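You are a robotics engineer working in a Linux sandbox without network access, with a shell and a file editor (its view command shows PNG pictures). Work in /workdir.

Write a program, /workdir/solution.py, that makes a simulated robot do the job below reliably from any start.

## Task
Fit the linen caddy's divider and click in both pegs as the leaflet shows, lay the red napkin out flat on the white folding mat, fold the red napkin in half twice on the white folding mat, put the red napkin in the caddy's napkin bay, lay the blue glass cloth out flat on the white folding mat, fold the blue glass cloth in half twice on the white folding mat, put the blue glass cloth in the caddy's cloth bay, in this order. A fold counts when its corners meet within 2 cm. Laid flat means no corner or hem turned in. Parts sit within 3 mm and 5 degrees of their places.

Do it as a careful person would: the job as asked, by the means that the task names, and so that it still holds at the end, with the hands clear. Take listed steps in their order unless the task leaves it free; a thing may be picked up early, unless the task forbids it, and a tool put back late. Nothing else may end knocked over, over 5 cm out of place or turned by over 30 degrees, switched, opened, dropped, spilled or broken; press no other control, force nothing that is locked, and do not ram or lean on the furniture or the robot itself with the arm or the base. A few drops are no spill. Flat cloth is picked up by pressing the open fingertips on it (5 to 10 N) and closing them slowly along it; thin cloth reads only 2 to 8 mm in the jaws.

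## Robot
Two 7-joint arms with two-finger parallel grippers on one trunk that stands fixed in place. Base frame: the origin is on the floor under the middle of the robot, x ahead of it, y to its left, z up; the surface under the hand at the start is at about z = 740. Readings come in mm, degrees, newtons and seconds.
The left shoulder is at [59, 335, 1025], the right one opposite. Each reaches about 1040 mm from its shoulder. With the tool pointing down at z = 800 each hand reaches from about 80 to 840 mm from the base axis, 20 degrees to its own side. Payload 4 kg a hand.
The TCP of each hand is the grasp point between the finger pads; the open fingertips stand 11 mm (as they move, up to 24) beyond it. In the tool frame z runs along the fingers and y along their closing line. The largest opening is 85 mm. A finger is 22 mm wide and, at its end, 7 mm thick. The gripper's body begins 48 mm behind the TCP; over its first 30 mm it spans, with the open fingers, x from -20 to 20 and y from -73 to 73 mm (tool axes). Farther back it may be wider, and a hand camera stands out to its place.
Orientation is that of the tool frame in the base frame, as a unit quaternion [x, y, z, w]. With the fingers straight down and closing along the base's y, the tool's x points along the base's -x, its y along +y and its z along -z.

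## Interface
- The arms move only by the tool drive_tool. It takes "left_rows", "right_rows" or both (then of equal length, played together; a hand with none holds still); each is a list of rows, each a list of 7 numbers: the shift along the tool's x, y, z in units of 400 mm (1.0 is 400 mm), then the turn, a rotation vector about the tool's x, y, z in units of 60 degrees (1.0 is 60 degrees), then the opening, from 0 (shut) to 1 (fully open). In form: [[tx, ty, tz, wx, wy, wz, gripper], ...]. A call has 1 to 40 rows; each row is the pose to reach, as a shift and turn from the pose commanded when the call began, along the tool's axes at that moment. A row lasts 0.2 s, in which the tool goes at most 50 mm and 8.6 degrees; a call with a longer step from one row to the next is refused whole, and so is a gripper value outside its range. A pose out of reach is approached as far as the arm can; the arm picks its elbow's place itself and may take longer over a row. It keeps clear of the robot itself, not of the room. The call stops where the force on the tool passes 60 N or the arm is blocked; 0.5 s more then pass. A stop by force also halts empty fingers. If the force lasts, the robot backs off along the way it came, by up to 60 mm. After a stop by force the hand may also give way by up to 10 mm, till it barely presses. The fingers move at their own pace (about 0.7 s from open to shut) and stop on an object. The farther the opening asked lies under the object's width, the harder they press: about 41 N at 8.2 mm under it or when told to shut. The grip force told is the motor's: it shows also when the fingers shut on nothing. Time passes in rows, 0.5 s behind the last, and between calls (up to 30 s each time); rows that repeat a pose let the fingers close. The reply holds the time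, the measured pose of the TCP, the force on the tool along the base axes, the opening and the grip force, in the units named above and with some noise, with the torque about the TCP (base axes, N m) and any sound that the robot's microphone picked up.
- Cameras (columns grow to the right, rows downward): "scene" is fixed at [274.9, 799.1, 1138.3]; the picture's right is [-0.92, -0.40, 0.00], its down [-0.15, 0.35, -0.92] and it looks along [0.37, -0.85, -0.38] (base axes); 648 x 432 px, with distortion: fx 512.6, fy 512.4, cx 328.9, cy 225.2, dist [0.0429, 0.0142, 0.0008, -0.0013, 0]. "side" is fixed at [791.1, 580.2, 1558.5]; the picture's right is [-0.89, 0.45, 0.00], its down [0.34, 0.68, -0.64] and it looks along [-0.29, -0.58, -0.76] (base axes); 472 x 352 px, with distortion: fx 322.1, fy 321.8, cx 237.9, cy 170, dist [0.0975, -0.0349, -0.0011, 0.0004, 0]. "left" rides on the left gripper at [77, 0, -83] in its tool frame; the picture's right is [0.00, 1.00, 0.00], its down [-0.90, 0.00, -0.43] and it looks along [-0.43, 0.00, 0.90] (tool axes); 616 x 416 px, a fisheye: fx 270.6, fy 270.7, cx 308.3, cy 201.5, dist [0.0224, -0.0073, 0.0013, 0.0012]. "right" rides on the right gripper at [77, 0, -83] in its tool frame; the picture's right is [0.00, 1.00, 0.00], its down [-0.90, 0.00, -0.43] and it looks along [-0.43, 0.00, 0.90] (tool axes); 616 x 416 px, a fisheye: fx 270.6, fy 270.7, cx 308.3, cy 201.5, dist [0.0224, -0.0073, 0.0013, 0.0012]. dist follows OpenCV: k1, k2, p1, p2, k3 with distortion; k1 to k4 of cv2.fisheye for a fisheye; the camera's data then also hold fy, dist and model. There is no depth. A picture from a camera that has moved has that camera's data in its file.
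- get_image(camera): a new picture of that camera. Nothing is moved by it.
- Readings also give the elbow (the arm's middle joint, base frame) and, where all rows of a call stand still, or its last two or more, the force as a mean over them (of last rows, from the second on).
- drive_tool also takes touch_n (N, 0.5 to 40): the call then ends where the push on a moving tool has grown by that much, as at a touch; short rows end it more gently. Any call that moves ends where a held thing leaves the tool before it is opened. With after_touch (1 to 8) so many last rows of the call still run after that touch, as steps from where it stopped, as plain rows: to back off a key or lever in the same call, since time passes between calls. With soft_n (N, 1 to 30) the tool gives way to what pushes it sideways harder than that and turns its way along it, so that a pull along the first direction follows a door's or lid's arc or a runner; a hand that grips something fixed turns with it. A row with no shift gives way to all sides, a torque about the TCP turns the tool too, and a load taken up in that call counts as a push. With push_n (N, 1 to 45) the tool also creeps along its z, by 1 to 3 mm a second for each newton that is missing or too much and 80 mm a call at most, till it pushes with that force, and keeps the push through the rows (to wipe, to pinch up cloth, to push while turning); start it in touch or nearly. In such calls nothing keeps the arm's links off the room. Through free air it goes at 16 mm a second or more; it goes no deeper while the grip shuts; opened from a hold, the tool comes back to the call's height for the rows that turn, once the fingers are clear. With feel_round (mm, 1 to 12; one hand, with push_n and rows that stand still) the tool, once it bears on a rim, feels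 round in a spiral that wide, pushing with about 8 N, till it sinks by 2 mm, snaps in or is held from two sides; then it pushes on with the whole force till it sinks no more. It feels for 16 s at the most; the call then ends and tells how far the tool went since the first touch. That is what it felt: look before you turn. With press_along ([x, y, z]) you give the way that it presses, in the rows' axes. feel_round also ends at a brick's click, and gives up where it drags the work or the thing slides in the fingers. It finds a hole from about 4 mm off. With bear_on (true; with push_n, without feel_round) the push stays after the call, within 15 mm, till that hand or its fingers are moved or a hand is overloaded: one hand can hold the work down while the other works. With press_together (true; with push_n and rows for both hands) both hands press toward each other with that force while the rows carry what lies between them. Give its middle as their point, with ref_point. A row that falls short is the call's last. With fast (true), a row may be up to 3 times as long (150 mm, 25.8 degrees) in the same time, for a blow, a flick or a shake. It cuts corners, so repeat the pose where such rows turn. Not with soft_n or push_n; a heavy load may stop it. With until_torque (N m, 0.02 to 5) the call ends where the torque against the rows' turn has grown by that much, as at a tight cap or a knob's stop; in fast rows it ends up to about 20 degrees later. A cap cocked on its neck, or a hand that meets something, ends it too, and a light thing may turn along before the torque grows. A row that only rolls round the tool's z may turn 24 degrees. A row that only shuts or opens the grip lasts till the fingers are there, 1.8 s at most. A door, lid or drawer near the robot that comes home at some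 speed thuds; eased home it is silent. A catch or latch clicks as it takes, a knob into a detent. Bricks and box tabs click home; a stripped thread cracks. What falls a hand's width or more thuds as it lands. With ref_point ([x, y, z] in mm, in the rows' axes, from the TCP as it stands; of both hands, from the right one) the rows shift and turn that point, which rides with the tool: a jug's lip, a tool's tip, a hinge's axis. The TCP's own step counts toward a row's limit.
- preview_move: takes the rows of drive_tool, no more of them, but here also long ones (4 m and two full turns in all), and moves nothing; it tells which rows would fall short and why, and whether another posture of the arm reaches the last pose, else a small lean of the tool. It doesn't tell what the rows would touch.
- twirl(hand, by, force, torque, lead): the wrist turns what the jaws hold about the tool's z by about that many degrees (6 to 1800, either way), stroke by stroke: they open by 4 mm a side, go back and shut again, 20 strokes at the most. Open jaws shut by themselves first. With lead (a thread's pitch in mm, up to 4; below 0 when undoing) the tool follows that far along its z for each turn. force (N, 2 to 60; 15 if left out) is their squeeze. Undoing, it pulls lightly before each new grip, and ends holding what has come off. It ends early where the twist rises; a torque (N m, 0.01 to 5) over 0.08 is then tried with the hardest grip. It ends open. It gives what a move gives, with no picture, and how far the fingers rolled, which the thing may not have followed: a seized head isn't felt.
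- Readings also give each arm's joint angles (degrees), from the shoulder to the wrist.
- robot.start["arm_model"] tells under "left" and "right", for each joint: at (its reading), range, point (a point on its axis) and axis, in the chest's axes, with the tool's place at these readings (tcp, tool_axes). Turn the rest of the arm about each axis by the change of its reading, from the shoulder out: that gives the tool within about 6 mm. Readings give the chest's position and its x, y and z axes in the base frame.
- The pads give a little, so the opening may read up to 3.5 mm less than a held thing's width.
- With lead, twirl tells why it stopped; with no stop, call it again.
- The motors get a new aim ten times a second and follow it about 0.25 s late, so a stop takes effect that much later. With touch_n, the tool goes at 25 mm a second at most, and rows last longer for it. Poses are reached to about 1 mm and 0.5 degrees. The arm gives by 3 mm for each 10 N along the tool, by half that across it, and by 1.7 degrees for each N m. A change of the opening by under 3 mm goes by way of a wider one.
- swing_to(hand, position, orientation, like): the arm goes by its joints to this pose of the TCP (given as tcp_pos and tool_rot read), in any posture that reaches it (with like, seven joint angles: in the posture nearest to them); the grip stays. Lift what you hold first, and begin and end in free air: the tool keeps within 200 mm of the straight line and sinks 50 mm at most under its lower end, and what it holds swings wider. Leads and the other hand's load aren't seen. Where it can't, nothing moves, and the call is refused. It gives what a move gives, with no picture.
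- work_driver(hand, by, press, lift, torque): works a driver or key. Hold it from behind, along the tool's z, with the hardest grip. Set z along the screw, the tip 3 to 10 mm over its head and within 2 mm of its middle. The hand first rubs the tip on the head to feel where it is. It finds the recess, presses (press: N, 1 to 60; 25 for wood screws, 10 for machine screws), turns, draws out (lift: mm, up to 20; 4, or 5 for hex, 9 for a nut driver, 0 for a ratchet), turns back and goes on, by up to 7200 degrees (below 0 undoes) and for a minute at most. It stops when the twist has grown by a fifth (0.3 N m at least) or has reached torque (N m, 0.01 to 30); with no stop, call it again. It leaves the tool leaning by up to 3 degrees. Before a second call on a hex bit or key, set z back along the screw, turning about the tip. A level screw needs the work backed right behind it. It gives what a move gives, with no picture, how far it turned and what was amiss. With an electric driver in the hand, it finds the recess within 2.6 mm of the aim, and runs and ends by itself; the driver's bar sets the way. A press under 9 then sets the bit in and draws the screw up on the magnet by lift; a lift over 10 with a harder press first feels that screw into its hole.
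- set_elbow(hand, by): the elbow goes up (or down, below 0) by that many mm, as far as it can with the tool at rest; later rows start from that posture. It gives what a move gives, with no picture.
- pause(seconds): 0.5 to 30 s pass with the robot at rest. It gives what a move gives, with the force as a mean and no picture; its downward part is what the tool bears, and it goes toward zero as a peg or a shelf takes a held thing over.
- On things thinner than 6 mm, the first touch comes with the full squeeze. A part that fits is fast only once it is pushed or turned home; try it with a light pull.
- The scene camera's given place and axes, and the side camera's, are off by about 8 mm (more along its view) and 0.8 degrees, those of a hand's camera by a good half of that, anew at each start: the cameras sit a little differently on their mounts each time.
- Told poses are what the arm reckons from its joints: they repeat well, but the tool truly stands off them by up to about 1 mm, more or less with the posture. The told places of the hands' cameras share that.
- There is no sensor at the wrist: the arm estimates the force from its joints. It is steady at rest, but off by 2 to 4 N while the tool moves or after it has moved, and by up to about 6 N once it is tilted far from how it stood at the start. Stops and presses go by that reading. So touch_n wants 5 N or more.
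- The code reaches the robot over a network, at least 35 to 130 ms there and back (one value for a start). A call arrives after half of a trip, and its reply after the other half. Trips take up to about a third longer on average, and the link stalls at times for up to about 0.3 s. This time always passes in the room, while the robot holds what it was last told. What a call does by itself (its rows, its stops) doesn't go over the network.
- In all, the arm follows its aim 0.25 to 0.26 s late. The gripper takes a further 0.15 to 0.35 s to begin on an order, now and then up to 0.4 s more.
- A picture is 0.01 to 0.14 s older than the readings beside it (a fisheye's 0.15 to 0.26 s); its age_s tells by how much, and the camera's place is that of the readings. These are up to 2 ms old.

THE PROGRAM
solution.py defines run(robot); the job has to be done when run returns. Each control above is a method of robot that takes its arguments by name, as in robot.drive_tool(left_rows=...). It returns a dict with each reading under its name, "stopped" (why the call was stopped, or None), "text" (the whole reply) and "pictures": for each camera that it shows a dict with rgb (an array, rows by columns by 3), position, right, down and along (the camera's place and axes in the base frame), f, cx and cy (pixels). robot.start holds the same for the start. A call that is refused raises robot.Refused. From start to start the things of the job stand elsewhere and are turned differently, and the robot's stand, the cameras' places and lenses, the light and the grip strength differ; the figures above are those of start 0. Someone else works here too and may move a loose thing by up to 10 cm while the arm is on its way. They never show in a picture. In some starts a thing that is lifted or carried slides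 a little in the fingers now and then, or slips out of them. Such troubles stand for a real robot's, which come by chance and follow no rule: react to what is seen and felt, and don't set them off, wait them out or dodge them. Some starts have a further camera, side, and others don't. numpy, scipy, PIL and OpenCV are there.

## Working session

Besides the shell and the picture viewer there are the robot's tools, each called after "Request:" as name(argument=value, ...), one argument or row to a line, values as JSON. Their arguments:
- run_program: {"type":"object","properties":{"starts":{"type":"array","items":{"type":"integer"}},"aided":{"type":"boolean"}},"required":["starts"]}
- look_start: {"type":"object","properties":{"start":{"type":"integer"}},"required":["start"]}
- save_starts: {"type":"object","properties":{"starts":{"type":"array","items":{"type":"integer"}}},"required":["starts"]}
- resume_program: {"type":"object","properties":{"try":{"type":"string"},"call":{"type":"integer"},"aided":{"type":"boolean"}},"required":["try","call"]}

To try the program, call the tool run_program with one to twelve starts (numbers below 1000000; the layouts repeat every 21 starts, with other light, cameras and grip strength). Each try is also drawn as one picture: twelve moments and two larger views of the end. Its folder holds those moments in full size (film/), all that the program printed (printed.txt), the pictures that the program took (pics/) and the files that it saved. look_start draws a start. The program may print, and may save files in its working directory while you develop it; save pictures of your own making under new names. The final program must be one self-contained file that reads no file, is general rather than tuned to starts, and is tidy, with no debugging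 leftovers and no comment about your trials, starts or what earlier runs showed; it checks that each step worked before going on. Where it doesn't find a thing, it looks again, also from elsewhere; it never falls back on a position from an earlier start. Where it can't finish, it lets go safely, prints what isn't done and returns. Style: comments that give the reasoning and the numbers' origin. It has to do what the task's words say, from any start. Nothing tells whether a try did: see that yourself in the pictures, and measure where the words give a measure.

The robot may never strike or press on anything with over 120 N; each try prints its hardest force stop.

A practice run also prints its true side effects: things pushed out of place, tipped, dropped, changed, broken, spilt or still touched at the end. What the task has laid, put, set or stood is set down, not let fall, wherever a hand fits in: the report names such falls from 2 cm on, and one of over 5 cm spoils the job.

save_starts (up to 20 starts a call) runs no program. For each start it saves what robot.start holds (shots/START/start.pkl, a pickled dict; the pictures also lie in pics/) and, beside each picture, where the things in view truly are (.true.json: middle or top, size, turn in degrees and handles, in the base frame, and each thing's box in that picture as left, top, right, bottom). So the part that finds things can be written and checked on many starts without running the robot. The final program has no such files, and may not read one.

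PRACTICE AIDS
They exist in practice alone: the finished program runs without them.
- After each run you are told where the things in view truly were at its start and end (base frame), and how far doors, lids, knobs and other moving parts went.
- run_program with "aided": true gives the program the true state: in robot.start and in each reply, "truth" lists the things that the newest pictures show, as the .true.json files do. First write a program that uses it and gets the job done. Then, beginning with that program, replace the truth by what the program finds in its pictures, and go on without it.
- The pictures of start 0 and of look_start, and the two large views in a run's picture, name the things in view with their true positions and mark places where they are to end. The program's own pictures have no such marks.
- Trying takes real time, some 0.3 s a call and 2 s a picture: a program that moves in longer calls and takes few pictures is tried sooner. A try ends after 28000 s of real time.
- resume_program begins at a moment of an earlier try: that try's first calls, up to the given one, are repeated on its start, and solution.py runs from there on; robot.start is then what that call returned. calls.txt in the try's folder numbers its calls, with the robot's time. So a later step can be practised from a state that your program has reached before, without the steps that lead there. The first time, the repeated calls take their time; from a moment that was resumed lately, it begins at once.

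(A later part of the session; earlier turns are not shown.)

```bash
cd /workdir; mkdir -p dev view; cat > dev/truths.py <<'E'
import json,glob,pickle
def truth(s):
    T={}
    for f in glob.glob(f'/workdir/shots/{s}/pics/*.true.json'):
        for t in json.load(open(f))['things']: T[t['name']]=t
    return T
if __name__=='__main__':
  for s in range(40):
    T=truth(s); d=pickle.load(open(f'/workdir/shots/{s}/start.pkl','rb'))
    print('==',s,d['left_tcp_pos'],d['right_tcp_pos'],d['pictures']['scene']['position'],d['pictures']['side']['position'], d['chest position'])
    if s>24: continue
    for n,t in sorted(T.items()):
        print('   ',n,t.get('centre',t.get('top')),t.get('size',''),t.get('yaw',''),t.get('tilt',''),t.get('lies_open',''),t.get('top_z',''))
E
python3 dev/truths.py
```

```text
== 0 [518.3, 161.0, 1013.4] [433.0, -329.4, 1069.0] [ 274.9  799.1 1138.3] [ 791.1  580.2 1558.5] [0.0, 0.0, 1024.7]
    blue glass cloth [591.0, -462.0, 762.0]    0.23 821.0
    blue marker peg [627.0, -157.0, 756.0] [22.0, 22.0, 28.0] 151.0 0  
    caddy divider [737.0, -29.0, 779.0] [188.0, 4.0, 50.0] -86.0 0  
    caddy's cloth bay [635.0, 253.0, 744.0] [184.0, 184.0] 90.0   
    caddy's napkin bay [439.0, 253.0, 744.0] [184.0, 184.0] 90.0   
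    linen caddy [537.0, 266.0, 760.0] [392.0, 223.0, 40.0] 0.0 0  
    parts holder [720.0, -30.0, 754.0] [200.0, 60.0, 28.0] -86.0 0  
    red marker peg [802.0, -79.0, 754.0] [22.0, 22.0, 28.0] -17.0 0  
    red napkin [448.0, -328.0, 759.0]    0.25 813.0
    white folding mat [498.0, -35.0, 742.0] [350.0, 344.0] 90.0   
== 1 [375.9, 13.3, 1016.8] [520.2, -578.6, 1020.8] [ 112.4  641.9 1235.1] [ 170.1 -792.6 1549.4] [0.1, 0.0, 1024.8]
    blue glass cloth [491.0, -562.0, 762.0]    0.23 821.0
    blue marker peg [430.0, -168.0, 756.0] [22.0, 22.0, 28.0] 79.0 0  
    caddy divider [625.0, -135.0, 779.0] [188.0, 4.0, 50.0] -90.0 0  
    caddy's cloth bay [535.0, 153.0, 744.0] [184.0, 184.0] 90.0   
    caddy's napkin bay [339.0, 153.0, 744.0] [184.0, 184.0] 90.0   
    leaflet [778.0, -20.0, 873.0] [420.0, 193.0, 265.0] -98.0 0  
    linen caddy [437.0, 166.0, 760.0] [392.0, 223.0, 40.0] 0.0 0  
    parts holder [608.0, -135.0, 754.0] [200.0, 60.0, 28.0] -90.0 0  
    red marker peg [500.0, -258.0, 756.0] [22.0, 22.0, 28.0] -87.0 0  
    red napkin [348.0, -428.0, 759.0]    0.25 813.0
    white folding mat [398.0, -135.0, 742.0] [350.0, 344.0] 90.0   
== 2 [448.3, 600.5, 1099.0] [503.1, -374.4, 1037.3] [  99.   929.9 1203.5] [  -7.7  685.4 2003.3] [-0.0, -0.1, 1024.8]
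    blue glass cloth [591.0, -462.0, 762.0]    0.23 821.0
    blue marker peg [710.0, 88.0, 754.0] [22.0, 22.0, 28.0] 102.0 0  
    brown mailer right back ear [549.0, 741.0, 741.0]     
    brown mailer right front ear [375.0, 741.0, 741.0]     
    brown mailer right inner wall [462.0, 652.0, 741.0]     
    brown mailer right lid wing [637.0, 747.0, 741.0]     
    brown mailer right outer wall [462.0, 727.0, 741.0]     
    brown mailer right wall top [462.0, 689.0, 741.0]     
    caddy divider [738.0, -37.0, 779.0] [188.0, 4.0, 50.0] -89.0 0  
    caddy's cloth bay [635.0, 253.0, 744.0] [184.0, 184.0] 90.0   
    caddy's napkin bay [439.0, 253.0, 744.0] [184.0, 184.0] 90.0   
    descaler carton [439.0, 540.0, 749.0] [85.0, 50.0, 18.0] -4.0 0  
    red marker peg [790.0, 111.0, 754.0] [22.0, 22.0, 28.0] -141.0 0  
    red napkin [448.0, -328.0, 759.0]    0.25 813.0
    test strip case [564.0, 545.0, 748.0] [76.0, 44.0, 16.0] 5.0 0  
    white folding mat [497.0, -35.0, 742.0] [350.0, 344.0] 90.0   
== 3 [527.4, 132.6, 1026.7] [461.8, -287.0, 1019.2] [ 223.7 -878.5 1255.8] [ 150.7  942.2 1628.7] [-0.1, -0.1, 1024.8]
    blue glass cloth [541.0, -462.0, 762.0]    0.23 821.0
    blue marker peg [669.0, 115.0, 754.0] [22.0, 22.0, 28.0] 66.0 0  
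    caddy divider [685.0, -76.0, 779.0] [188.0, 4.0, 50.0] -94.0 0  
    caddy's cloth bay [585.0, 253.0, 744.0] [184.0, 184.0] 90.0   
    caddy's napkin bay [389.0, 253.0, 744.0] [184.0, 184.0] 90.0   
    leaflet [884.0, -2.0, 873.0] [420.0, 193.0, 265.0] -89.0 0  
    linen caddy [487.0, 266.0, 760.0] [392.0, 223.0, 40.0] 0.0 0  
    parts holder [668.0, -74.0, 754.0] [200.0, 60.0, 28.0] -94.0 0  
    red marker peg [747.0, -62.0, 754.0] [22.0, 22.0, 28.0] 161.0 0  
    red napkin [398.0, -328.0, 759.0]    0.25 813.0
    white folding mat [448.0, -35.0, 742.0] [350.0, 344.0] 90.0   
== 4 [495.4, 517.7, 1016.5] [417.5, -348.7, 1098.1] [ 173.8 -888.1 1260.3] [ 595.6  612.  1698.3] [0.1, 0.0, 1024.5]
    blue glass cloth [591.0, -562.0, 762.0]    0.23 821.0
    blue marker peg [779.0, 4.0, 754.0] [22.0, 22.0, 28.0] -92.0 0  
    brown mailer right back ear [549.0, 641.0, 741.0]     
    brown mailer right front ear [375.0, 641.0, 741.0]     
    brown mailer right inner wall [462.0, 552.0, 741.0]     
    brown mailer right lid wing [637.0, 648.0, 741.0]     
    brown mailer right outer wall [462.0, 627.0, 741.0]     
    brown mailer right wall top [462.0, 589.0, 741.0]     
    caddy divider [725.0, -135.0, 779.0] [188.0, 4.0, 50.0] -90.0 0  
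    caddy's cloth bay [635.0, 153.0, 744.0] [184.0, 184.0] 90.0   
    caddy's napkin bay [439.0, 153.0, 744.0] [184.0, 184.0] 90.0   
    descaler carton [439.0, 440.0, 749.0] [85.0, 50.0, 18.0] -4.0 0  
    red marker peg [612.0, -267.0, 756.0] [22.0, 22.0, 28.0] 0.0 0  
    red napkin [448.0, -428.0, 759.0]    0.25 813.0
    test strip case [564.0, 445.0, 748.0] [76.0, 44.0, 16.0] 5.0 0  
    white folding mat [498.0, -135.0, 742.0] [350.0, 344.0] 90.0   
== 5 [543.2, 4.5, 1065.3] [512.5, -480.6, 1065.5] [ 198.4  557.8 1247.3] [ 805.6 -991.4 1379.4] [0.2, 0.0, 1024.8]
    blue glass cloth [641.0, -612.0, 762.0]    0.23 821.0
    blue marker peg [665.0, -257.0, 756.0] [22.0, 22.0, 28.0] -57.0 0  
    caddy divider [771.0, -146.0, 779.0] [188.0, 4.0, 50.0] -90.0 0  
    caddy's cloth bay [685.0, 103.0, 744.0] [184.0, 184.0] 90.0   
    caddy's napkin bay [489.0, 103.0, 744.0] [184.0, 184.0] 90.0   
    linen caddy [587.0, 116.0, 760.0] [392.0, 223.0, 40.0] 0.0 0  
    parts holder [754.0, -146.0, 754.0] [200.0, 60.0, 28.0] -90.0 0  
    red marker peg [860.0, -223.0, 754.0] [22.0, 22.0, 28.0] 11.0 0  
    red napkin [498.0, -478.0, 759.0]    0.25 813.0
    white folding mat [548.0, -185.0, 742.0] [350.0, 344.0] 90.0   
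== 6 [445.4, 114.7, 1040.0] [449.7, -305.5, 1063.2] [ 400.4 1127.3 1380.3] [ 167.2 -728.5 1939. ] [0.1, 0.3, 1024.9]
    blue glass cloth [591.0, -462.0, 762.0]    0.23 821.0
    blue marker peg [796.0, -65.0, 754.0] [22.0, 22.0, 28.0] -132.0 0  
    caddy divider [720.0, -19.0, 779.0] [188.0, 4.0, 50.0] -89.0 0  
    caddy's cloth bay [635.0, 253.0, 744.0] [184.0, 184.0] 90.0   
    caddy's napkin bay [439.0, 253.0, 744.0] [184.0, 184.0] 90.0   
    linen caddy [537.0, 266.0, 760.0] [392.0, 223.0, 40.0] 0.0 0  
    parts holder [703.0, -19.0, 754.0] [200.0, 60.0, 28.0] -89.0 0  
    red marker peg [789.0, 12.0, 754.0] [22.0, 22.0, 28.0] 161.0 0  
    red napkin [448.0, -328.0, 759.0]    0.25 813.0
    white folding mat [498.0, -35.0, 742.0] [350.0, 344.0] 90.0   
== 7 [375.6, 31.2, 1024.7] [511.0, -361.6, 1003.8] [ 547.7  854.  1095.3] [ 850.3  953.8 1626.9] [-0.1, -0.0, 1024.8]
    blue glass cloth [541.0, -462.0, 762.0]    0.23 821.0
    blue marker peg [642.0, -238.0, 754.0] [22.0, 22.0, 28.0] -154.0 0  
    caddy divider [675.0, -35.0, 779.0] [188.0, 4.0, 50.0] -90.0 0  
    caddy's cloth bay [585.0, 253.0, 744.0] [184.0, 184.0] 90.0   
    caddy's napkin bay [389.0, 253.0, 744.0] [184.0, 184.0] 90.0   
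    linen caddy [487.0, 266.0, 760.0] [392.0, 223.0, 40.0] 0.0 0  
    parts holder [658.0, -35.0, 754.0] [200.0, 60.0, 28.0] -90.0 0  
    red marker peg [725.0, -60.0, 754.0] [22.0, 22.0, 28.0] -167.0 0  
    red napkin [398.0, -328.0, 759.0]    0.25 813.0
    white folding mat [448.0, -35.0, 742.0] [350.0, 344.0] 90.0   
== 8 [376.0, 23.6, 1060.3] [425.3, -339.0, 1075.3] [ 187.9  718.4 1121.4] [ 557.7  515.2 1604.6] [0.0, -0.1, 1024.8]
    blue glass cloth [591.0, -512.0, 762.0]    0.23 821.0
    blue marker peg [798.0, -93.0, 754.0] [22.0, 22.0, 28.0] -102.0 0  
    caddy divider [718.0, -96.0, 779.0] [188.0, 4.0, 50.0] -89.0 0  
    caddy's cloth bay [635.0, 203.0, 744.0] [184.0, 184.0] 90.0   
    caddy's napkin bay [439.0, 203.0, 744.0] [184.0, 184.0] 90.0   
    linen caddy [537.0, 216.0, 760.0] [392.0, 223.0, 40.0] 0.0 0  
    red marker peg [721.0, -231.0, 754.0] [22.0, 22.0, 28.0] 170.0 0  
    red napkin [448.0, -378.0, 759.0]    0.25 813.0
    white folding mat [498.0, -85.0, 742.0] [350.0, 344.0] 90.0   
== 9 [466.1, 575.3, 1045.9] [520.1, -351.7, 1006.4] [ 299.2  997.8 1111.8] [ -14.5 -355.5 1643.3] [0.1, 0.0, 1024.8]
    blue glass cloth [541.0, -462.0, 762.0]    0.23 821.0
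    blue marker peg [737.0, -140.0, 754.0] [22.0, 22.0, 28.0] -1.0 0  
    brown mailer right back ear [499.0, 741.0, 741.0]     
    brown mailer right front ear [325.0, 741.0, 741.0]     
    brown mailer right inner wall [412.0, 652.0, 741.0]     
    brown mailer right lid wing [587.0, 748.0, 741.0]     
    brown mailer right outer wall [412.0, 727.0, 741.0]     
    brown mailer right wall top [412.0, 689.0, 741.0]     
    caddy divider [669.0, -20.0, 779.0] [188.0, 4.0, 50.0] -89.0 0  
    caddy's cloth bay [585.0, 253.0, 744.0] [184.0, 184.0] 90.0   
    caddy's napkin bay [389.0, 253.0, 744.0] [184.0, 184.0] 90.0   
    descaler carton [389.0, 540.0, 749.0] [85.0, 50.0, 18.0] -4.0 0  
    red marker peg [487.0, -42.0, 756.0] [22.0, 22.0, 28.0] 91.0 0  
    red napkin [398.0, -328.0, 759.0]    0.25 813.0
    test strip case [514.0, 545.0, 748.0] [76.0, 44.0, 16.0] 5.0 0  
    white folding mat [448.0, -35.0, 742.0] [350.0, 344.0] 90.0   
== 10 [448.9, 98.1, 1105.2] [440.2, -318.5, 1040.9] [ 151.5  657.3 1074.4] [ 877.4  603.2 1466. ] [-0.0, -0.0, 1024.8]
    blue glass cloth [691.0, -511.0, 762.0]    0.23 821.0
    blue marker peg [627.0, -163.0, 756.0] [22.0, 22.0, 28.0] 10.0 0  
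    caddy divider [820.0, -142.0, 779.0] [188.0, 4.0, 50.0] -88.0 0  
    caddy's cloth bay [735.0, 203.0, 744.0] [184.0, 184.0] 90.0   
    caddy's napkin bay [539.0, 203.0, 744.0] [184.0, 184.0] 90.0   
    linen caddy [637.0, 216.0, 760.0] [392.0, 223.0, 40.0] 0.0 0  
    red marker peg [867.0, -1.0, 754.0] [22.0, 22.0, 28.0] -16.0 0  
    red napkin [548.0, -378.0, 759.0]    0.25 813.0
    white folding mat [598.0, -85.0, 742.0] [350.0, 344.0] 90.0   
== 11 [452.1, 597.2, 1081.1] [465.9, -280.2, 1066.2] [  172.3 -1153.5  1383.7] [ 809.6 -797.4 1478.7] [-0.1, -0.2, 1025.0]
    blue glass cloth [691.0, -461.0, 762.0]    0.23 821.0
    blue marker peg [897.0, 54.0, 754.0] [22.0, 22.0, 28.0] -162.0 0  
    brown mailer front wall [473.0, 860.0, 741.0]     
    brown mailer right back ear [649.0, 741.0, 741.0]     
    brown mailer right front ear [475.0, 741.0, 741.0]     
    brown mailer right inner wall [562.0, 652.0, 741.0]     
    brown mailer right outer wall [562.0, 727.0, 741.0]     
    brown mailer right wall top [562.0, 689.0, 741.0]     
    caddy divider [825.0, -35.0, 779.0] [188.0, 4.0, 50.0] -90.0 0  
    caddy's cloth bay [735.0, 253.0, 744.0] [184.0, 184.0] 90.0   
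    caddy's napkin bay [539.0, 253.0, 744.0] [184.0, 184.0] 90.0   
    descaler carton [539.0, 540.0, 749.0] [85.0, 50.0, 18.0] -4.0 0  
    red marker peg [662.0, -164.0, 756.0] [22.0, 22.0, 28.0] -58.0 0  
    red napkin [548.0, -328.0, 759.0]    0.25 813.0
    test strip case [664.0, 545.0, 748.0] [76.0, 44.0, 16.0] 5.0 0  
    white folding mat [598.0, -35.0, 742.0] [350.0, 344.0] 90.0   
== 12 [375.8, 7.5, 1040.7] [437.7, -449.3, 1099.1] [  153.3 -1024.3  1157.3] [-160.3 -976.9 1712.7] [-0.2, -0.1, 1024.8]
    blue glass cloth [491.0, -562.0, 762.0]    0.23 821.0
    blue marker peg [619.0, -276.0, 754.0] [22.0, 22.0, 28.0] -166.0 0  
    caddy divider [625.0, -135.0, 779.0] [188.0, 4.0, 50.0] -90.0 0  
    caddy's cloth bay [535.0, 153.0, 744.0] [184.0, 184.0] 90.0   
    caddy's napkin bay [339.0, 153.0, 744.0] [184.0, 184.0] 90.0   
    linen caddy [437.0, 166.0, 760.0] [392.0, 223.0, 40.0] 0.0 0  
    parts holder [608.0, -135.0, 754.0] [200.0, 60.0, 28.0] -90.0 0  
    red marker peg [664.0, -152.0, 754.0] [22.0, 22.0, 28.0] 131.0 0  
    red napkin [348.0, -428.0, 759.0]    0.25 813.0
    white folding mat [398.0, -135.0, 742.0] [350.0, 344.0] 90.0   
== 13 [376.2, 18.9, 1014.6] [488.9, -452.0, 1072.1] [ -48.8 -867.8 1160.1] [ 268.3  602.1 1392.8] [0.0, -0.2, 1024.8]
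    blue glass cloth [541.0, -562.0, 762.0]    0.23 821.0
    blue marker peg [741.0, -220.0, 754.0] [22.0, 22.0, 28.0] 173.0 0  
    caddy divider [687.0, -114.0, 779.0] [188.0, 4.0, 50.0] -94.0 0  
    caddy's cloth bay [585.0, 153.0, 744.0] [184.0, 184.0] 90.0   
    caddy's napkin bay [389.0, 153.0, 744.0] [184.0, 184.0] 90.0   
    linen caddy [487.0, 166.0, 760.0] [392.0, 223.0, 40.0] 0.0 0  
    parts holder [670.0, -112.0, 754.0] [200.0, 60.0, 28.0] -94.0 0  
    red marker peg [701.0, -278.0, 754.0] [22.0, 22.0, 28.0] -161.0 0  
    red napkin [398.0, -428.0, 759.0]    0.25 813.0
    white folding mat [448.0, -135.0, 742.0] [350.0, 344.0] 90.0   
== 14 [439.2, 136.7, 1071.1] [543.8, -424.1, 1036.5] [   3.5  629.7 1072.6] [ 441.9  459.9 1672.5] [-0.1, -0.1, 1024.9]
    blue glass cloth [641.0, -462.0, 762.0]    0.23 821.0
    blue marker peg [809.0, -179.0, 754.0] [22.0, 22.0, 28.0] 153.0 0  
    caddy divider [784.0, 15.0, 779.0] [188.0, 4.0, 50.0] -98.0 0  
    caddy's cloth bay [685.0, 253.0, 744.0] [184.0, 184.0] 90.0   
    caddy's napkin bay [489.0, 253.0, 744.0] [184.0, 184.0] 90.0   
    linen caddy [587.0, 266.0, 760.0] [392.0, 223.0, 40.0] 0.0 0  
    red marker peg [648.0, -79.0, 756.0] [22.0, 22.0, 28.0] -107.0 0  
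    red napkin [498.0, -328.0, 759.0]    0.25 813.0
    white folding mat [548.0, -35.0, 742.0] [350.0, 344.0] 90.0   
== 15 [447.1, 108.6, 1094.6] [545.9, -418.2, 1034.3] [ 209.3  787.6 1156.2] [ 839.5  559.1 1540.8] [-0.1, -0.1, 1024.9]
    blue glass cloth [541.0, -462.0, 762.0]    0.23 821.0
    blue marker peg [685.0, -233.0, 754.0] [22.0, 22.0, 28.0] -25.0 0  
    caddy divider [675.0, -35.0, 779.0] [188.0, 4.0, 50.0] -90.0 0  
    caddy's cloth bay [585.0, 253.0, 744.0] [184.0, 184.0] 90.0   
    caddy's napkin bay [389.0, 253.0, 744.0] [184.0, 184.0] 90.0   
    linen caddy [487.0, 266.0, 760.0] [392.0, 223.0, 40.0] 0.0 0  
    parts holder [658.0, -35.0, 754.0] [200.0, 60.0, 28.0] -90.0 0  
    red marker peg [609.0, -55.0, 752.0] [22.0, 22.0, 28.0] 92.0 82  
    red napkin [398.0, -328.0, 759.0]    0.25 813.0
    white folding mat [448.0, -35.0, 742.0] [350.0, 344.0] 90.0   
== 16 [531.7, 115.8, 1010.1] [481.7, -252.0, 1042.3] [ 139.   771.5 1264.1] [ 903.4  577.9 1540.9] [-0.1, 0.1, 1024.7]
    blue glass cloth [541.0, -412.0, 762.0]    0.23 821.0
    blue marker peg [514.0, -17.0, 756.0] [22.0, 22.0, 28.0] -7.0 0  
    caddy divider [674.0, 15.0, 779.0] [188.0, 4.0, 50.0] -90.0 0  
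    caddy's cloth bay [585.0, 303.0, 744.0] [184.0, 184.0] 90.0   
    caddy's napkin bay [389.0, 303.0, 744.0] [184.0, 184.0] 90.0   
    leaflet [922.0, 166.0, 873.0] [420.0, 193.0, 265.0] -87.0 0  
    linen caddy [487.0, 316.0, 760.0] [392.0, 223.0, 40.0] 0.0 0  
    parts holder [657.0, 15.0, 754.0] [200.0, 60.0, 28.0] -90.0 0  
    red marker peg [752.0, -23.0, 754.0] [22.0, 22.0, 28.0] -85.0 0  
    red napkin [398.0, -278.0, 759.0]    0.25 813.0
    white folding mat [447.0, 15.0, 742.0] [350.0, 344.0] 90.0   
== 17 [536.9, 82.5, 1006.9] [507.7, -508.2, 1021.6] [ 387.1  689.  1220.2] [ 730.3 -674.9 1674.1] [-0.1, -0.1, 1024.7]
    blue glass cloth [641.0, -562.0, 762.0]    0.23 821.0
    blue marker peg [607.0, -222.0, 756.0] [22.0, 22.0, 28.0] -49.0 0  
    caddy divider [777.0, -136.0, 779.0] [188.0, 4.0, 50.0] -93.0 0  
    caddy's cloth bay [685.0, 153.0, 744.0] [184.0, 184.0] 90.0   
    caddy's napkin bay [489.0, 153.0, 744.0] [184.0, 184.0] 90.0   
    descaler carton [489.0, 440.0, 749.0] [85.0, 50.0, 18.0] -4.0 0  
    linen caddy [587.0, 165.0, 760.0] [392.0, 223.0, 40.0] 0.0 0  
    parts holder [760.0, -136.0, 754.0] [200.0, 60.0, 28.0] -93.0 0  
    red marker peg [601.0, -160.0, 756.0] [22.0, 22.0, 28.0] 90.0 0  
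    red napkin [498.0, -428.0, 759.0]    0.25 813.0
    white folding mat [547.0, -135.0, 742.0] [350.0, 344.0] 90.0   
== 18 [454.6, 70.1, 1101.7] [479.2, -255.5, 1073.0] [ -47.5 -758.9 1090.2] [  92.9  897.4 1631.5] [0.1, 0.0, 1024.8]
    blue glass cloth [591.0, -462.0, 762.0]    0.23 821.0
    blue marker peg [746.0, 119.0, 754.0] [22.0, 22.0, 28.0] -7.0 0  
    caddy divider [725.0, -35.0, 779.0] [188.0, 4.0, 50.0] -90.0 0  
    caddy's cloth bay [635.0, 253.0, 744.0] [184.0, 184.0] 90.0   
    caddy's napkin bay [439.0, 253.0, 744.0] [184.0, 184.0] 90.0   
    linen caddy [537.0, 266.0, 760.0] [392.0, 223.0, 40.0] 0.0 0  
    parts holder [708.0, -35.0, 754.0] [200.0, 60.0, 28.0] -90.0 0  
    red marker peg [755.0, -163.0, 754.0] [22.0, 22.0, 28.0] 36.0 0  
    red napkin [448.0, -328.0, 759.0]    0.25 813.0
    white folding mat [498.0, -35.0, 742.0] [350.0, 344.0] 90.0   
== 19 [452.0, 87.8, 1071.7] [446.4, -309.9, 1050.8] [  244.8 -1003.2  1152.4] [ 894.1  608.3 1366.5] [-0.1, 0.2, 1024.8]
    blue glass cloth [541.0, -512.0, 762.0]    0.23 821.0
    blue marker peg [525.0, -118.0, 756.0] [22.0, 22.0, 28.0] -27.0 0  
    caddy divider [675.0, -85.0, 779.0] [188.0, 4.0, 50.0] -90.0 0  
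    caddy's cloth bay [585.0, 203.0, 744.0] [184.0, 184.0] 90.0   
    caddy's napkin bay [389.0, 203.0, 744.0] [184.0, 184.0] 90.0   
    linen caddy [487.0, 216.0, 760.0] [392.0, 223.0, 40.0] 0.0 0  
    parts holder [658.0, -85.0, 754.0] [200.0, 60.0, 28.0] -90.0 0  
    red marker peg [739.0, 128.0, 754.0] [22.0, 22.0, 28.0] 74.0 0  
    red napkin [398.0, -378.0, 759.0]    0.25 813.0
    white folding mat [448.0, -85.0, 742.0] [350.0, 344.0] 90.0   
== 20 [495.8, 518.0, 1043.8] [473.8, -532.8, 998.5] [  61.5  788.9 1300.3] [  20.3 -747.5 1414. ] [0.1, 0.1, 1024.8]
    blue glass cloth [591.0, -562.0, 762.0]    0.23 821.0
    blue marker peg [729.0, -262.0, 754.0] [22.0, 22.0, 28.0] -54.0 0  
    brown mailer right back ear [549.0, 641.0, 741.0]     
    brown mailer right front ear [375.0, 641.0, 741.0]     
    brown mailer right inner wall [462.0, 552.0, 741.0]     
    brown mailer right lid wing [637.0, 648.0, 741.0]     
    brown mailer right outer wall [462.0, 627.0, 741.0]     
    brown mailer right wall top [462.0, 589.0, 741.0]     
    caddy divider [718.0, -83.0, 779.0] [188.0, 4.0, 50.0] -90.0 0  
    caddy's cloth bay [635.0, 153.0, 744.0] [184.0, 184.0] 90.0   
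    caddy's napkin bay [439.0, 153.0, 744.0] [184.0, 184.0] 90.0   
    descaler carton [439.0, 440.0, 749.0] [85.0, 50.0, 18.0] -4.0 0  
    red marker peg [772.0, -58.0, 754.0] [22.0, 22.0, 28.0] -129.0 0  
    red napkin [448.0, -428.0, 759.0]    0.25 813.0
    test strip case [564.0, 445.0, 748.0] [76.0, 44.0, 16.0] 5.0 0  
    white folding mat [498.0, -135.0, 742.0] [350.0, 344.0] 90.0   
== 21 [442.7, 123.1, 1061.1] [456.7, -362.3, 1062.8] [ 185.8 -868.2 1182.8] [ 622.1 -657.3 1631.3] [-0.2, -0.0, 1024.7]
    blue glass cloth [591.0, -462.0, 762.0]    0.23 821.0
    blue marker peg [627.0, -157.0, 756.0] [22.0, 22.0, 28.0] 151.0 0  
    caddy divider [737.0, -29.0, 779.0] [188.0, 4.0, 50.0] -86.0 0  
    caddy's cloth bay [635.0, 253.0, 744.0] [184.0, 184.0] 90.0   
    caddy's napkin bay [439.0, 253.0, 744.0] [184.0, 184.0] 90.0   
    linen caddy [537.0, 266.0, 760.0] [392.0, 223.0, 40.0] 0.0 0  
    parts holder [720.0, -30.0, 754.0] [200.0, 60.0, 28.0] -86.0 0  
    red marker peg [802.0, -79.0, 754.0] [22.0, 22.0, 28.0] -17.0 0  
    red napkin [448.0, -328.0, 759.0]    0.25 813.0
    white folding mat [498.0, -35.0, 742.0] [350.0, 344.0] 90.0   
== 22 [512.7, 472.1, 1020.1] [447.1, -592.7, 1074.6] [ 287.3  899.6 1133.8] [ 838.7  426.5 1685.4] [0.0, 0.0, 1024.9]
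    blue glass cloth [491.0, -562.0, 762.0]    0.23 821.0
    blue marker peg [430.0, -168.0, 756.0] [22.0, 22.0, 28.0] 79.0 0  
    brown mailer lid [537.0, 760.0, 741.0]     
    brown mailer right back ear [449.0, 641.0, 741.0]     
    brown mailer right inner wall [362.0, 552.0, 741.0]     
    brown mailer right lid wing [537.0, 648.0, 741.0]     
    brown mailer right outer wall [362.0, 627.0, 741.0]     
    brown mailer right wall top [362.0, 589.0, 741.0]     
    caddy divider [625.0, -135.0, 779.0] [188.0, 4.0, 50.0] -90.0 0  
    caddy's cloth bay [535.0, 153.0, 744.0] [184.0, 184.0] 90.0   
    caddy's napkin bay [339.0, 153.0, 744.0] [184.0, 184.0] 90.0   
    descaler carton [339.0, 440.0, 749.0] [85.0, 50.0, 18.0] -4.0 0  
    red marker peg [500.0, -258.0, 756.0] [22.0, 22.0, 28.0] -87.0 0  
    red napkin [348.0, -428.0, 759.0]    0.25 813.0
    test strip case [464.0, 445.0, 748.0] [76.0, 44.0, 16.0] 5.0 0  
    white folding mat [398.0, -135.0, 742.0] [350.0, 344.0] 90.0   
== 23 [437.0, 143.5, 1069.8] [510.0, -365.1, 1023.8] [ 186.   737.7 1218.5] [ 106.3  545.2 1955.2] [0.0, -0.0, 1024.7]
    blue glass cloth [591.0, -462.0, 762.0]    0.23 821.0
    blue marker peg [710.0, 88.0, 754.0] [22.0, 22.0, 28.0] 102.0 0  
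    caddy divider [738.0, -37.0, 779.0] [188.0, 4.0, 50.0] -89.0 0  
    caddy's cloth bay [635.0, 253.0, 744.0] [184.0, 184.0] 90.0   
    caddy's napkin bay [439.0, 253.0, 744.0] [184.0, 184.0] 90.0   
    linen caddy [537.0, 265.0, 760.0] [392.0, 223.0, 40.0] 0.0 0  
    red marker peg [790.0, 111.0, 754.0] [22.0, 22.0, 28.0] -141.0 0  
    red napkin [448.0, -328.0, 759.0]    0.25 813.0
    white folding mat [497.0, -35.0, 742.0] [350.0, 344.0] 90.0   
== 24 [451.7, 85.1, 1056.9] [452.0, -302.1, 1106.0] [ 223.4 -865.9 1290.2] [ 206.4  822.6 1798.5] [-0.2, 0.1, 1024.7]
    blue glass cloth [541.0, -462.0, 762.0]    0.23 821.0
    blue marker peg [669.0, 115.0, 754.0] [22.0, 22.0, 28.0] 66.0 0  
    caddy divider [685.0, -76.0, 779.0] [188.0, 4.0, 50.0] -94.0 0  
    caddy's cloth bay [585.0, 253.0, 744.0] [184.0, 184.0] 90.0   
    caddy's napkin bay [389.0, 253.0, 744.0] [184.0, 184.0] 90.0   
    linen caddy [487.0, 266.0, 760.0] [392.0, 223.0, 40.0] 0.0 0  
    parts holder [668.0, -74.0, 754.0] [200.0, 60.0, 28.0] -94.0 0  
    red marker peg [747.0, -62.0, 754.0] [22.0, 22.0, 28.0] 161.0 0  
    red napkin [398.0, -328.0, 759.0]    0.25 813.0
    white folding mat [448.0, -35.0, 742.0] [350.0, 344.0] 90.0   
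== 25 [454.5, 68.1, 1096.7] [449.4, -461.4, 1092.3] [  76.8  624.9 1049.2] [ 745.6  578.9 1447.7] [0.0, 0.2, 1024.6]
== 26 [376.2, -11.8, 997.1] [476.4, -486.6, 1035.6] [ 531.6  649.3 1266.4] [ 336.9  543.3 1918.3] [0.1, 0.1, 1024.7]
== 27 [436.1, 145.1, 1081.6] [470.6, -271.3, 1090.3] [ 438.7  855.7 1053. ] [  77.5  516.  1957.6] [0.2, 0.0, 1024.9]
== 28 [453.9, 73.6, 1077.6] [499.1, -378.9, 1032.5] [ 307.9  821.6 1139.7] [ 698.5  445.2 1679.9] [-0.0, 0.0, 1024.9]
== 29 [540.0, 66.3, 1080.6] [536.5, -441.0, 1003.8] [ 199.7  675.8 1263.9] [  95.6 -776.4 1371.6] [0.1, -0.1, 1024.9]
== 30 [540.4, 53.5, 1068.6] [432.2, -330.0, 1056.4] [ 151.9 -860.9 1224.1] [ 769.6  600.5 1523.7] [0.0, 0.1, 1024.8]
== 31 [449.5, 97.5, 1059.7] [497.0, -326.6, 998.5] [ 343.9 1015.3 1437.4] [ 539.4  476.8 1626.9] [0.1, -0.1, 1024.8]
== 32 [451.3, 90.9, 1032.6] [477.0, -260.4, 1046.9] [ 405.2  798.2 1168.1] [ 430.2 -799.3 1451.2] [-0.1, 0.1, 1024.8]
== 33 [374.7, -33.7, 1011.0] [439.1, -430.1, 1105.1] [  187.5 -1018.   1218.8] [ 171.8  581.9 1404.9] [-0.1, 0.1, 1024.9]
== 34 [541.8, 40.1, 1100.3] [453.6, -477.2, 1081.9] [ -44.8 -834.3 1249.8] [ 322.2  587.6 1436.7] [-0.0, -0.0, 1024.9]
== 35 [452.9, 80.4, 1038.8] [464.6, -283.3, 1100.8] [ 329.2 1103.5 1374.5] [ 982.8  528.3 1533.9] [-0.1, 0.1, 1024.9]
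== 36 [532.5, 107.8, 1016.9] [418.3, -347.8, 1068.7] [  89.  -835.5 1279.9] [ 599.5 -615.  1689.1] [0.0, -0.1, 1024.8]
== 37 [437.9, 142.0, 1057.4] [450.1, -305.0, 1047.0] [ 251.5  860.1 1129.4] [  232.8 -1034.8  1657.9] [0.1, 0.1, 1024.8]
== 38 [376.0, -16.2, 1092.5] [545.2, -519.1, 1003.8] [ 314.6  681.3 1181. ] [ 149.2 1153.9 1857.2] [-0.1, 0.1, 1024.8]
== 39 [522.1, 149.8, 1017.7] [463.0, -285.3, 1066.0] [ 178.6 -889.3 1134.9] [ 413.8  736.1 1370.1] [0.0, -0.1, 1024.8]
```

```bash
cd /workdir; cat > dev/mont.py <<'E'
import cv2,numpy as np,sys
def mont(ims,cols,out,scale=1.0,labels=None):
    ims=[cv2.imread(i) if isinstance(i,str) else i for i in ims]
    ims=[cv2.resize(i,None,fx=scale,fy=scale,interpolation=cv2.INTER_AREA if scale<1 else cv2.INTER_CUBIC) for i in ims]
    h=max(i.shape[0] for i in ims); w=max(i.shape[1] for i in ims)
    rows=(len(ims)+cols-1)//cols
    M=np.zeros((rows*h,cols*w,3),np.uint8)
    for k,i in enumerate(ims):
        if i.ndim==2: i=cv2.cvtColor(i,cv2.COLOR_GRAY2BGR)
        r,c=divmod(k,cols); M[r*h:r*h+i.shape[0],c*w:c*w+i.shape[1]]=i
        if labels: cv2.putText(M,str(labels[k]),(c*w+4,r*h+16),0,0.55,(0,255,255),1,cv2.LINE_AA)
    cv2.imwrite(out,M)
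if __name__=='__main__':
    out=sys.argv[1];cols=int(sys.argv[2]);sc=float(sys.argv[3]);fs=sys.argv[4:]
    mont(fs,cols,out,sc,[f.split('/')[-1] for f in fs])
E
python3 -c "
import sys; sys.path.insert(0,'dev')
from mont import *
mont([f'shots/{s}/pics/000_scene.png' for s in range(12)],3,'view/a.png',1,list(range(12)))
mont([f'shots/{s}/pics/000_scene.png' for s in range(12,24)],3,'view/b.png',1,list(range(12,24)))
"
```

```text
(no output)
```

View /workdir/view/a.png

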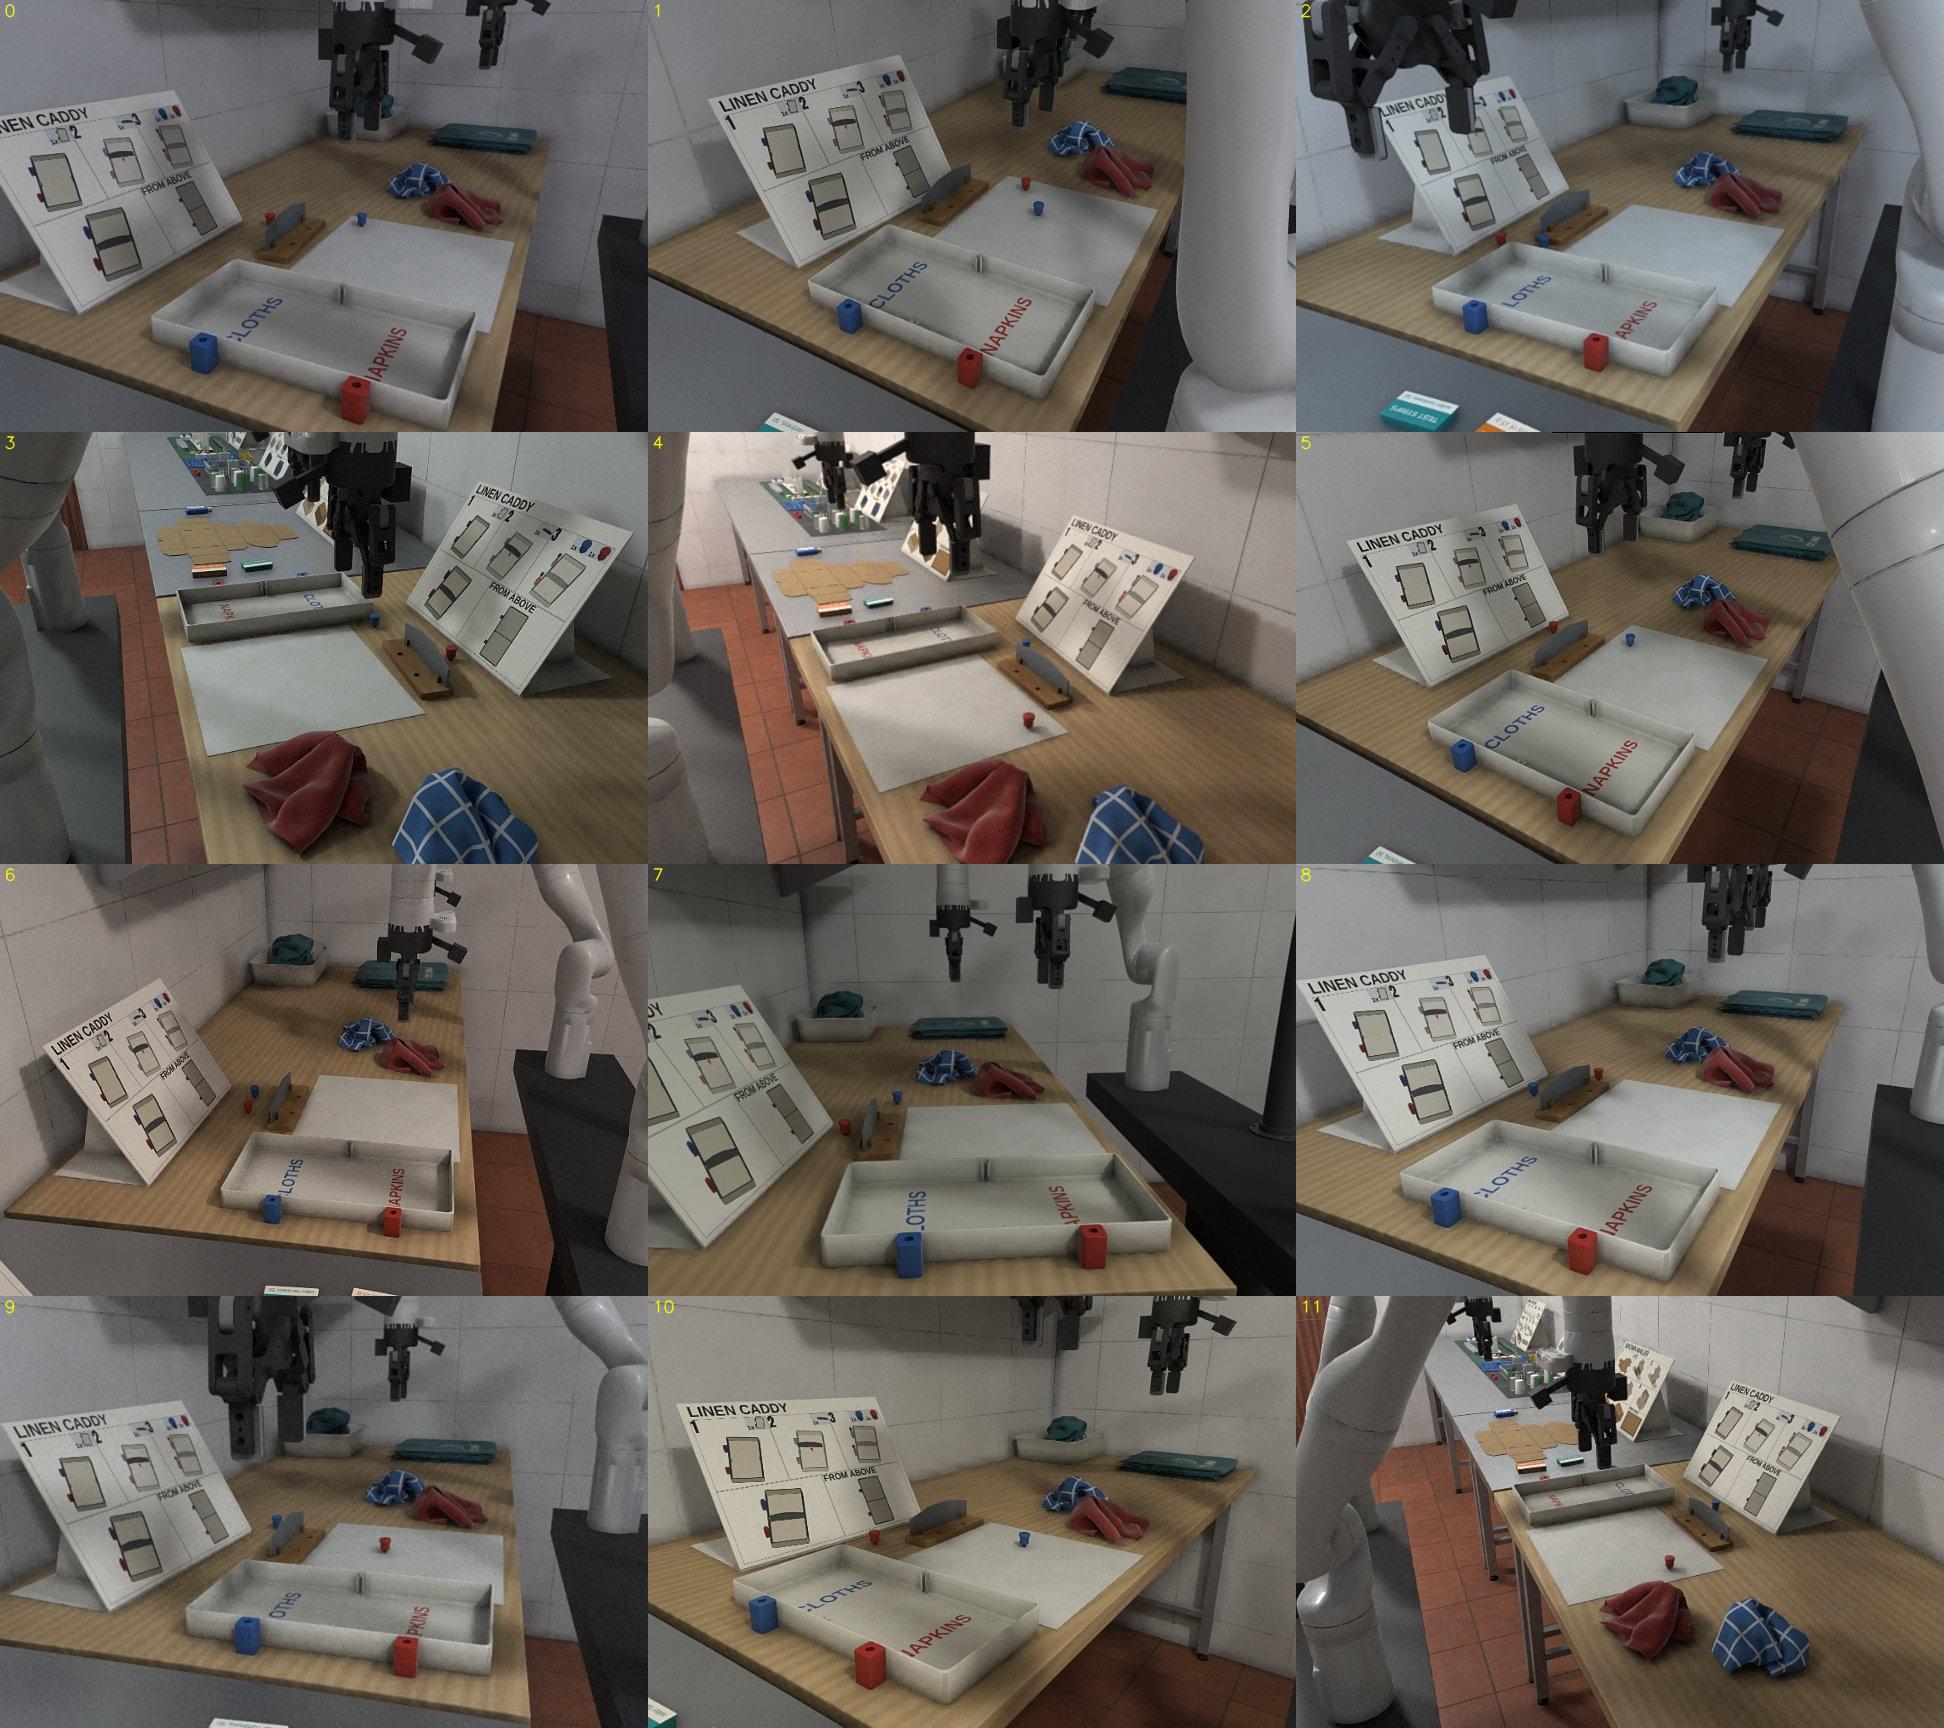

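```bash
cd /workdir; cat > dev/base.py <<'E'
import numpy as np, cv2, time, os, sys, pickle
from scipy.spatial.transform import Rotation as Rot

def down(yaw=0.0, pitch=0.0, roll=0.0):
    """tool down, turned by yaw about base z; pitch>0 leans fingertips away from camera side (forward)"""
    R0 = np.array([[-1.,0,0],[0,1,0],[0,0,-1]])
    return Rot.from_euler('z',yaw,degrees=True).as_matrix() @ Rot.from_euler('y',-pitch,degrees=True).as_matrix() @ Rot.from_euler('x',roll,degrees=True).as_matrix() @ R0

class Bot:
    def __init__(s, robot):
        s.r = robot; s.last = dict(robot.start)
        s.cmd = {}; s.grip = {}
        for h in ('left','right'):
            s.sync(h); s.grip[h] = min(1.0, s.last[h+'_opening']/85.0)
    def pos(s,h): return np.array(s.last[h+'_tcp_pos'],float)
    def rot(s,h): return Rot.from_quat(s.last[h+'_tool_rot']).as_matrix()
    def sync(s,h): s.cmd[h] = (s.pos(h), s.rot(h))
    def take(s, rep):
        s.last.update({k:v for k,v in rep.items()}); return rep
    def rows(s,h,path):
        p0,R0 = s.cmd[h]; out=[]
        for p,R,g in path:
            out.append([*map(float,R0.T@(p-p0)/400), *map(float,np.degrees(Rot.from_matrix(R0.T@R).as_rotvec())/60), float(np.clip(g,0,1))])
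        return out
    def play(s, paths, **kw):
        n = max(len(p) for p in paths.values())
        paths = {h:list(p)+[p[-1]]*(n-len(p)) for h,p in paths.items()}
        for i in range(0,n,40):
            rep = s.take(s.r.drive_tool(**{h+'_rows': s.rows(h,p[i:i+40]) for h,p in paths.items()}, **kw))
            for h,p in paths.items():
                q=p[i:i+40][-1]; s.cmd[h]=(np.array(q[0],float),q[1]); s.grip[h]=q[2]
            if rep['stopped']:
                print('   stopped:',rep['stopped'])
                for h in paths: s.sync(h)
                break
        return rep
    def line(s,h,p=None,R=None,g=None,step=45,n=None,frm=None):
        p0,R0 = frm if frm is not None else s.cmd[h]
        p = p0 if p is None else np.array(p,float); R = R0 if R is None else R; g = s.grip[h] if g is None else g
        rv = Rot.from_matrix(R0.T@R).as_rotvec()
        if n is None: n = max(1,int(np.ceil(np.linalg.norm(p-p0)/step)),int(np.ceil(np.degrees(np.linalg.norm(rv))/8.3)))
        return [(p0+(p-p0)*k/n, R0@Rot.from_rotvec(rv*k/n).as_matrix(), g) for k in range(1,n+1)]
    def move(s,h,p=None,R=None,g=None,step=45,hold=0,**kw):
        L=s.line(h,p,R,g,step); L+= [L[-1]]*hold
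        return s.play({h:L},**kw)
    def pic(s,c):
        rep=s.r.get_image(camera=c); s.take(rep); return rep['pictures'][c]
    def show(s,h,tag=''):
        print(tag,h,'t',s.last['time_s'],'p',s.last[h+'_tcp_pos'],'F',s.last[h+'_contact_force'],'o',s.last[h+'_opening'],'gf',s.last[h+'_grasp_force'],'q',s.last[h+'_joint angles'])
E
cat > dev/e1.py <<'E'
def run(robot):
    t0=time.time()
    print(os.getcwd(), os.path.exists('/workdir/dev'), os.cpu_count())
    print(robot.start.get('truth'))
    b=Bot(robot)
    r=b.move('left',[620,130,1000],down(0,35)); print(r['text']); print(list(r.keys())); print(list(r['pictures'].keys())); print(time.time()-t0)
    r=robot.get_image(camera='left'); print(r['text']); print(list(r.keys())); print(time.time()-t0)
    b.move('left',[740,100,930],down(0,30)); b.pic('left')
    b.move('left',[540,250,900],down(0,0)); b.pic('left')
    b.move('left',[540,330,830],down(90,0)); b.pic('left'); b.show('left')
    b.move('left',[440,360,830],down(90,0)); b.pic('left'); b.show('left')
    b.move('left',[540,250,950],down(0,0));
    b.move('left',[720,-30,870],down(0,0)); b.pic('left'); b.show('left')
    b.move('left',[620,-157,800],down(0,20)); b.pic('left'); b.show('left')
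    b.move('left',[620,-100,900],down(0,0)); 
    b.move('left',[520,200,1000],down(0,0)); 
    b.move('right',[450,-328,880],down(0,0)); b.pic('right'); b.show('right')
    b.move('right',[590,-460,880],down(0,0)); b.pic('right'); b.show('right')
    print(time.time()-t0)
E
cat dev/base.py dev/e1.py > solution.py
```

```text
(no output)
```

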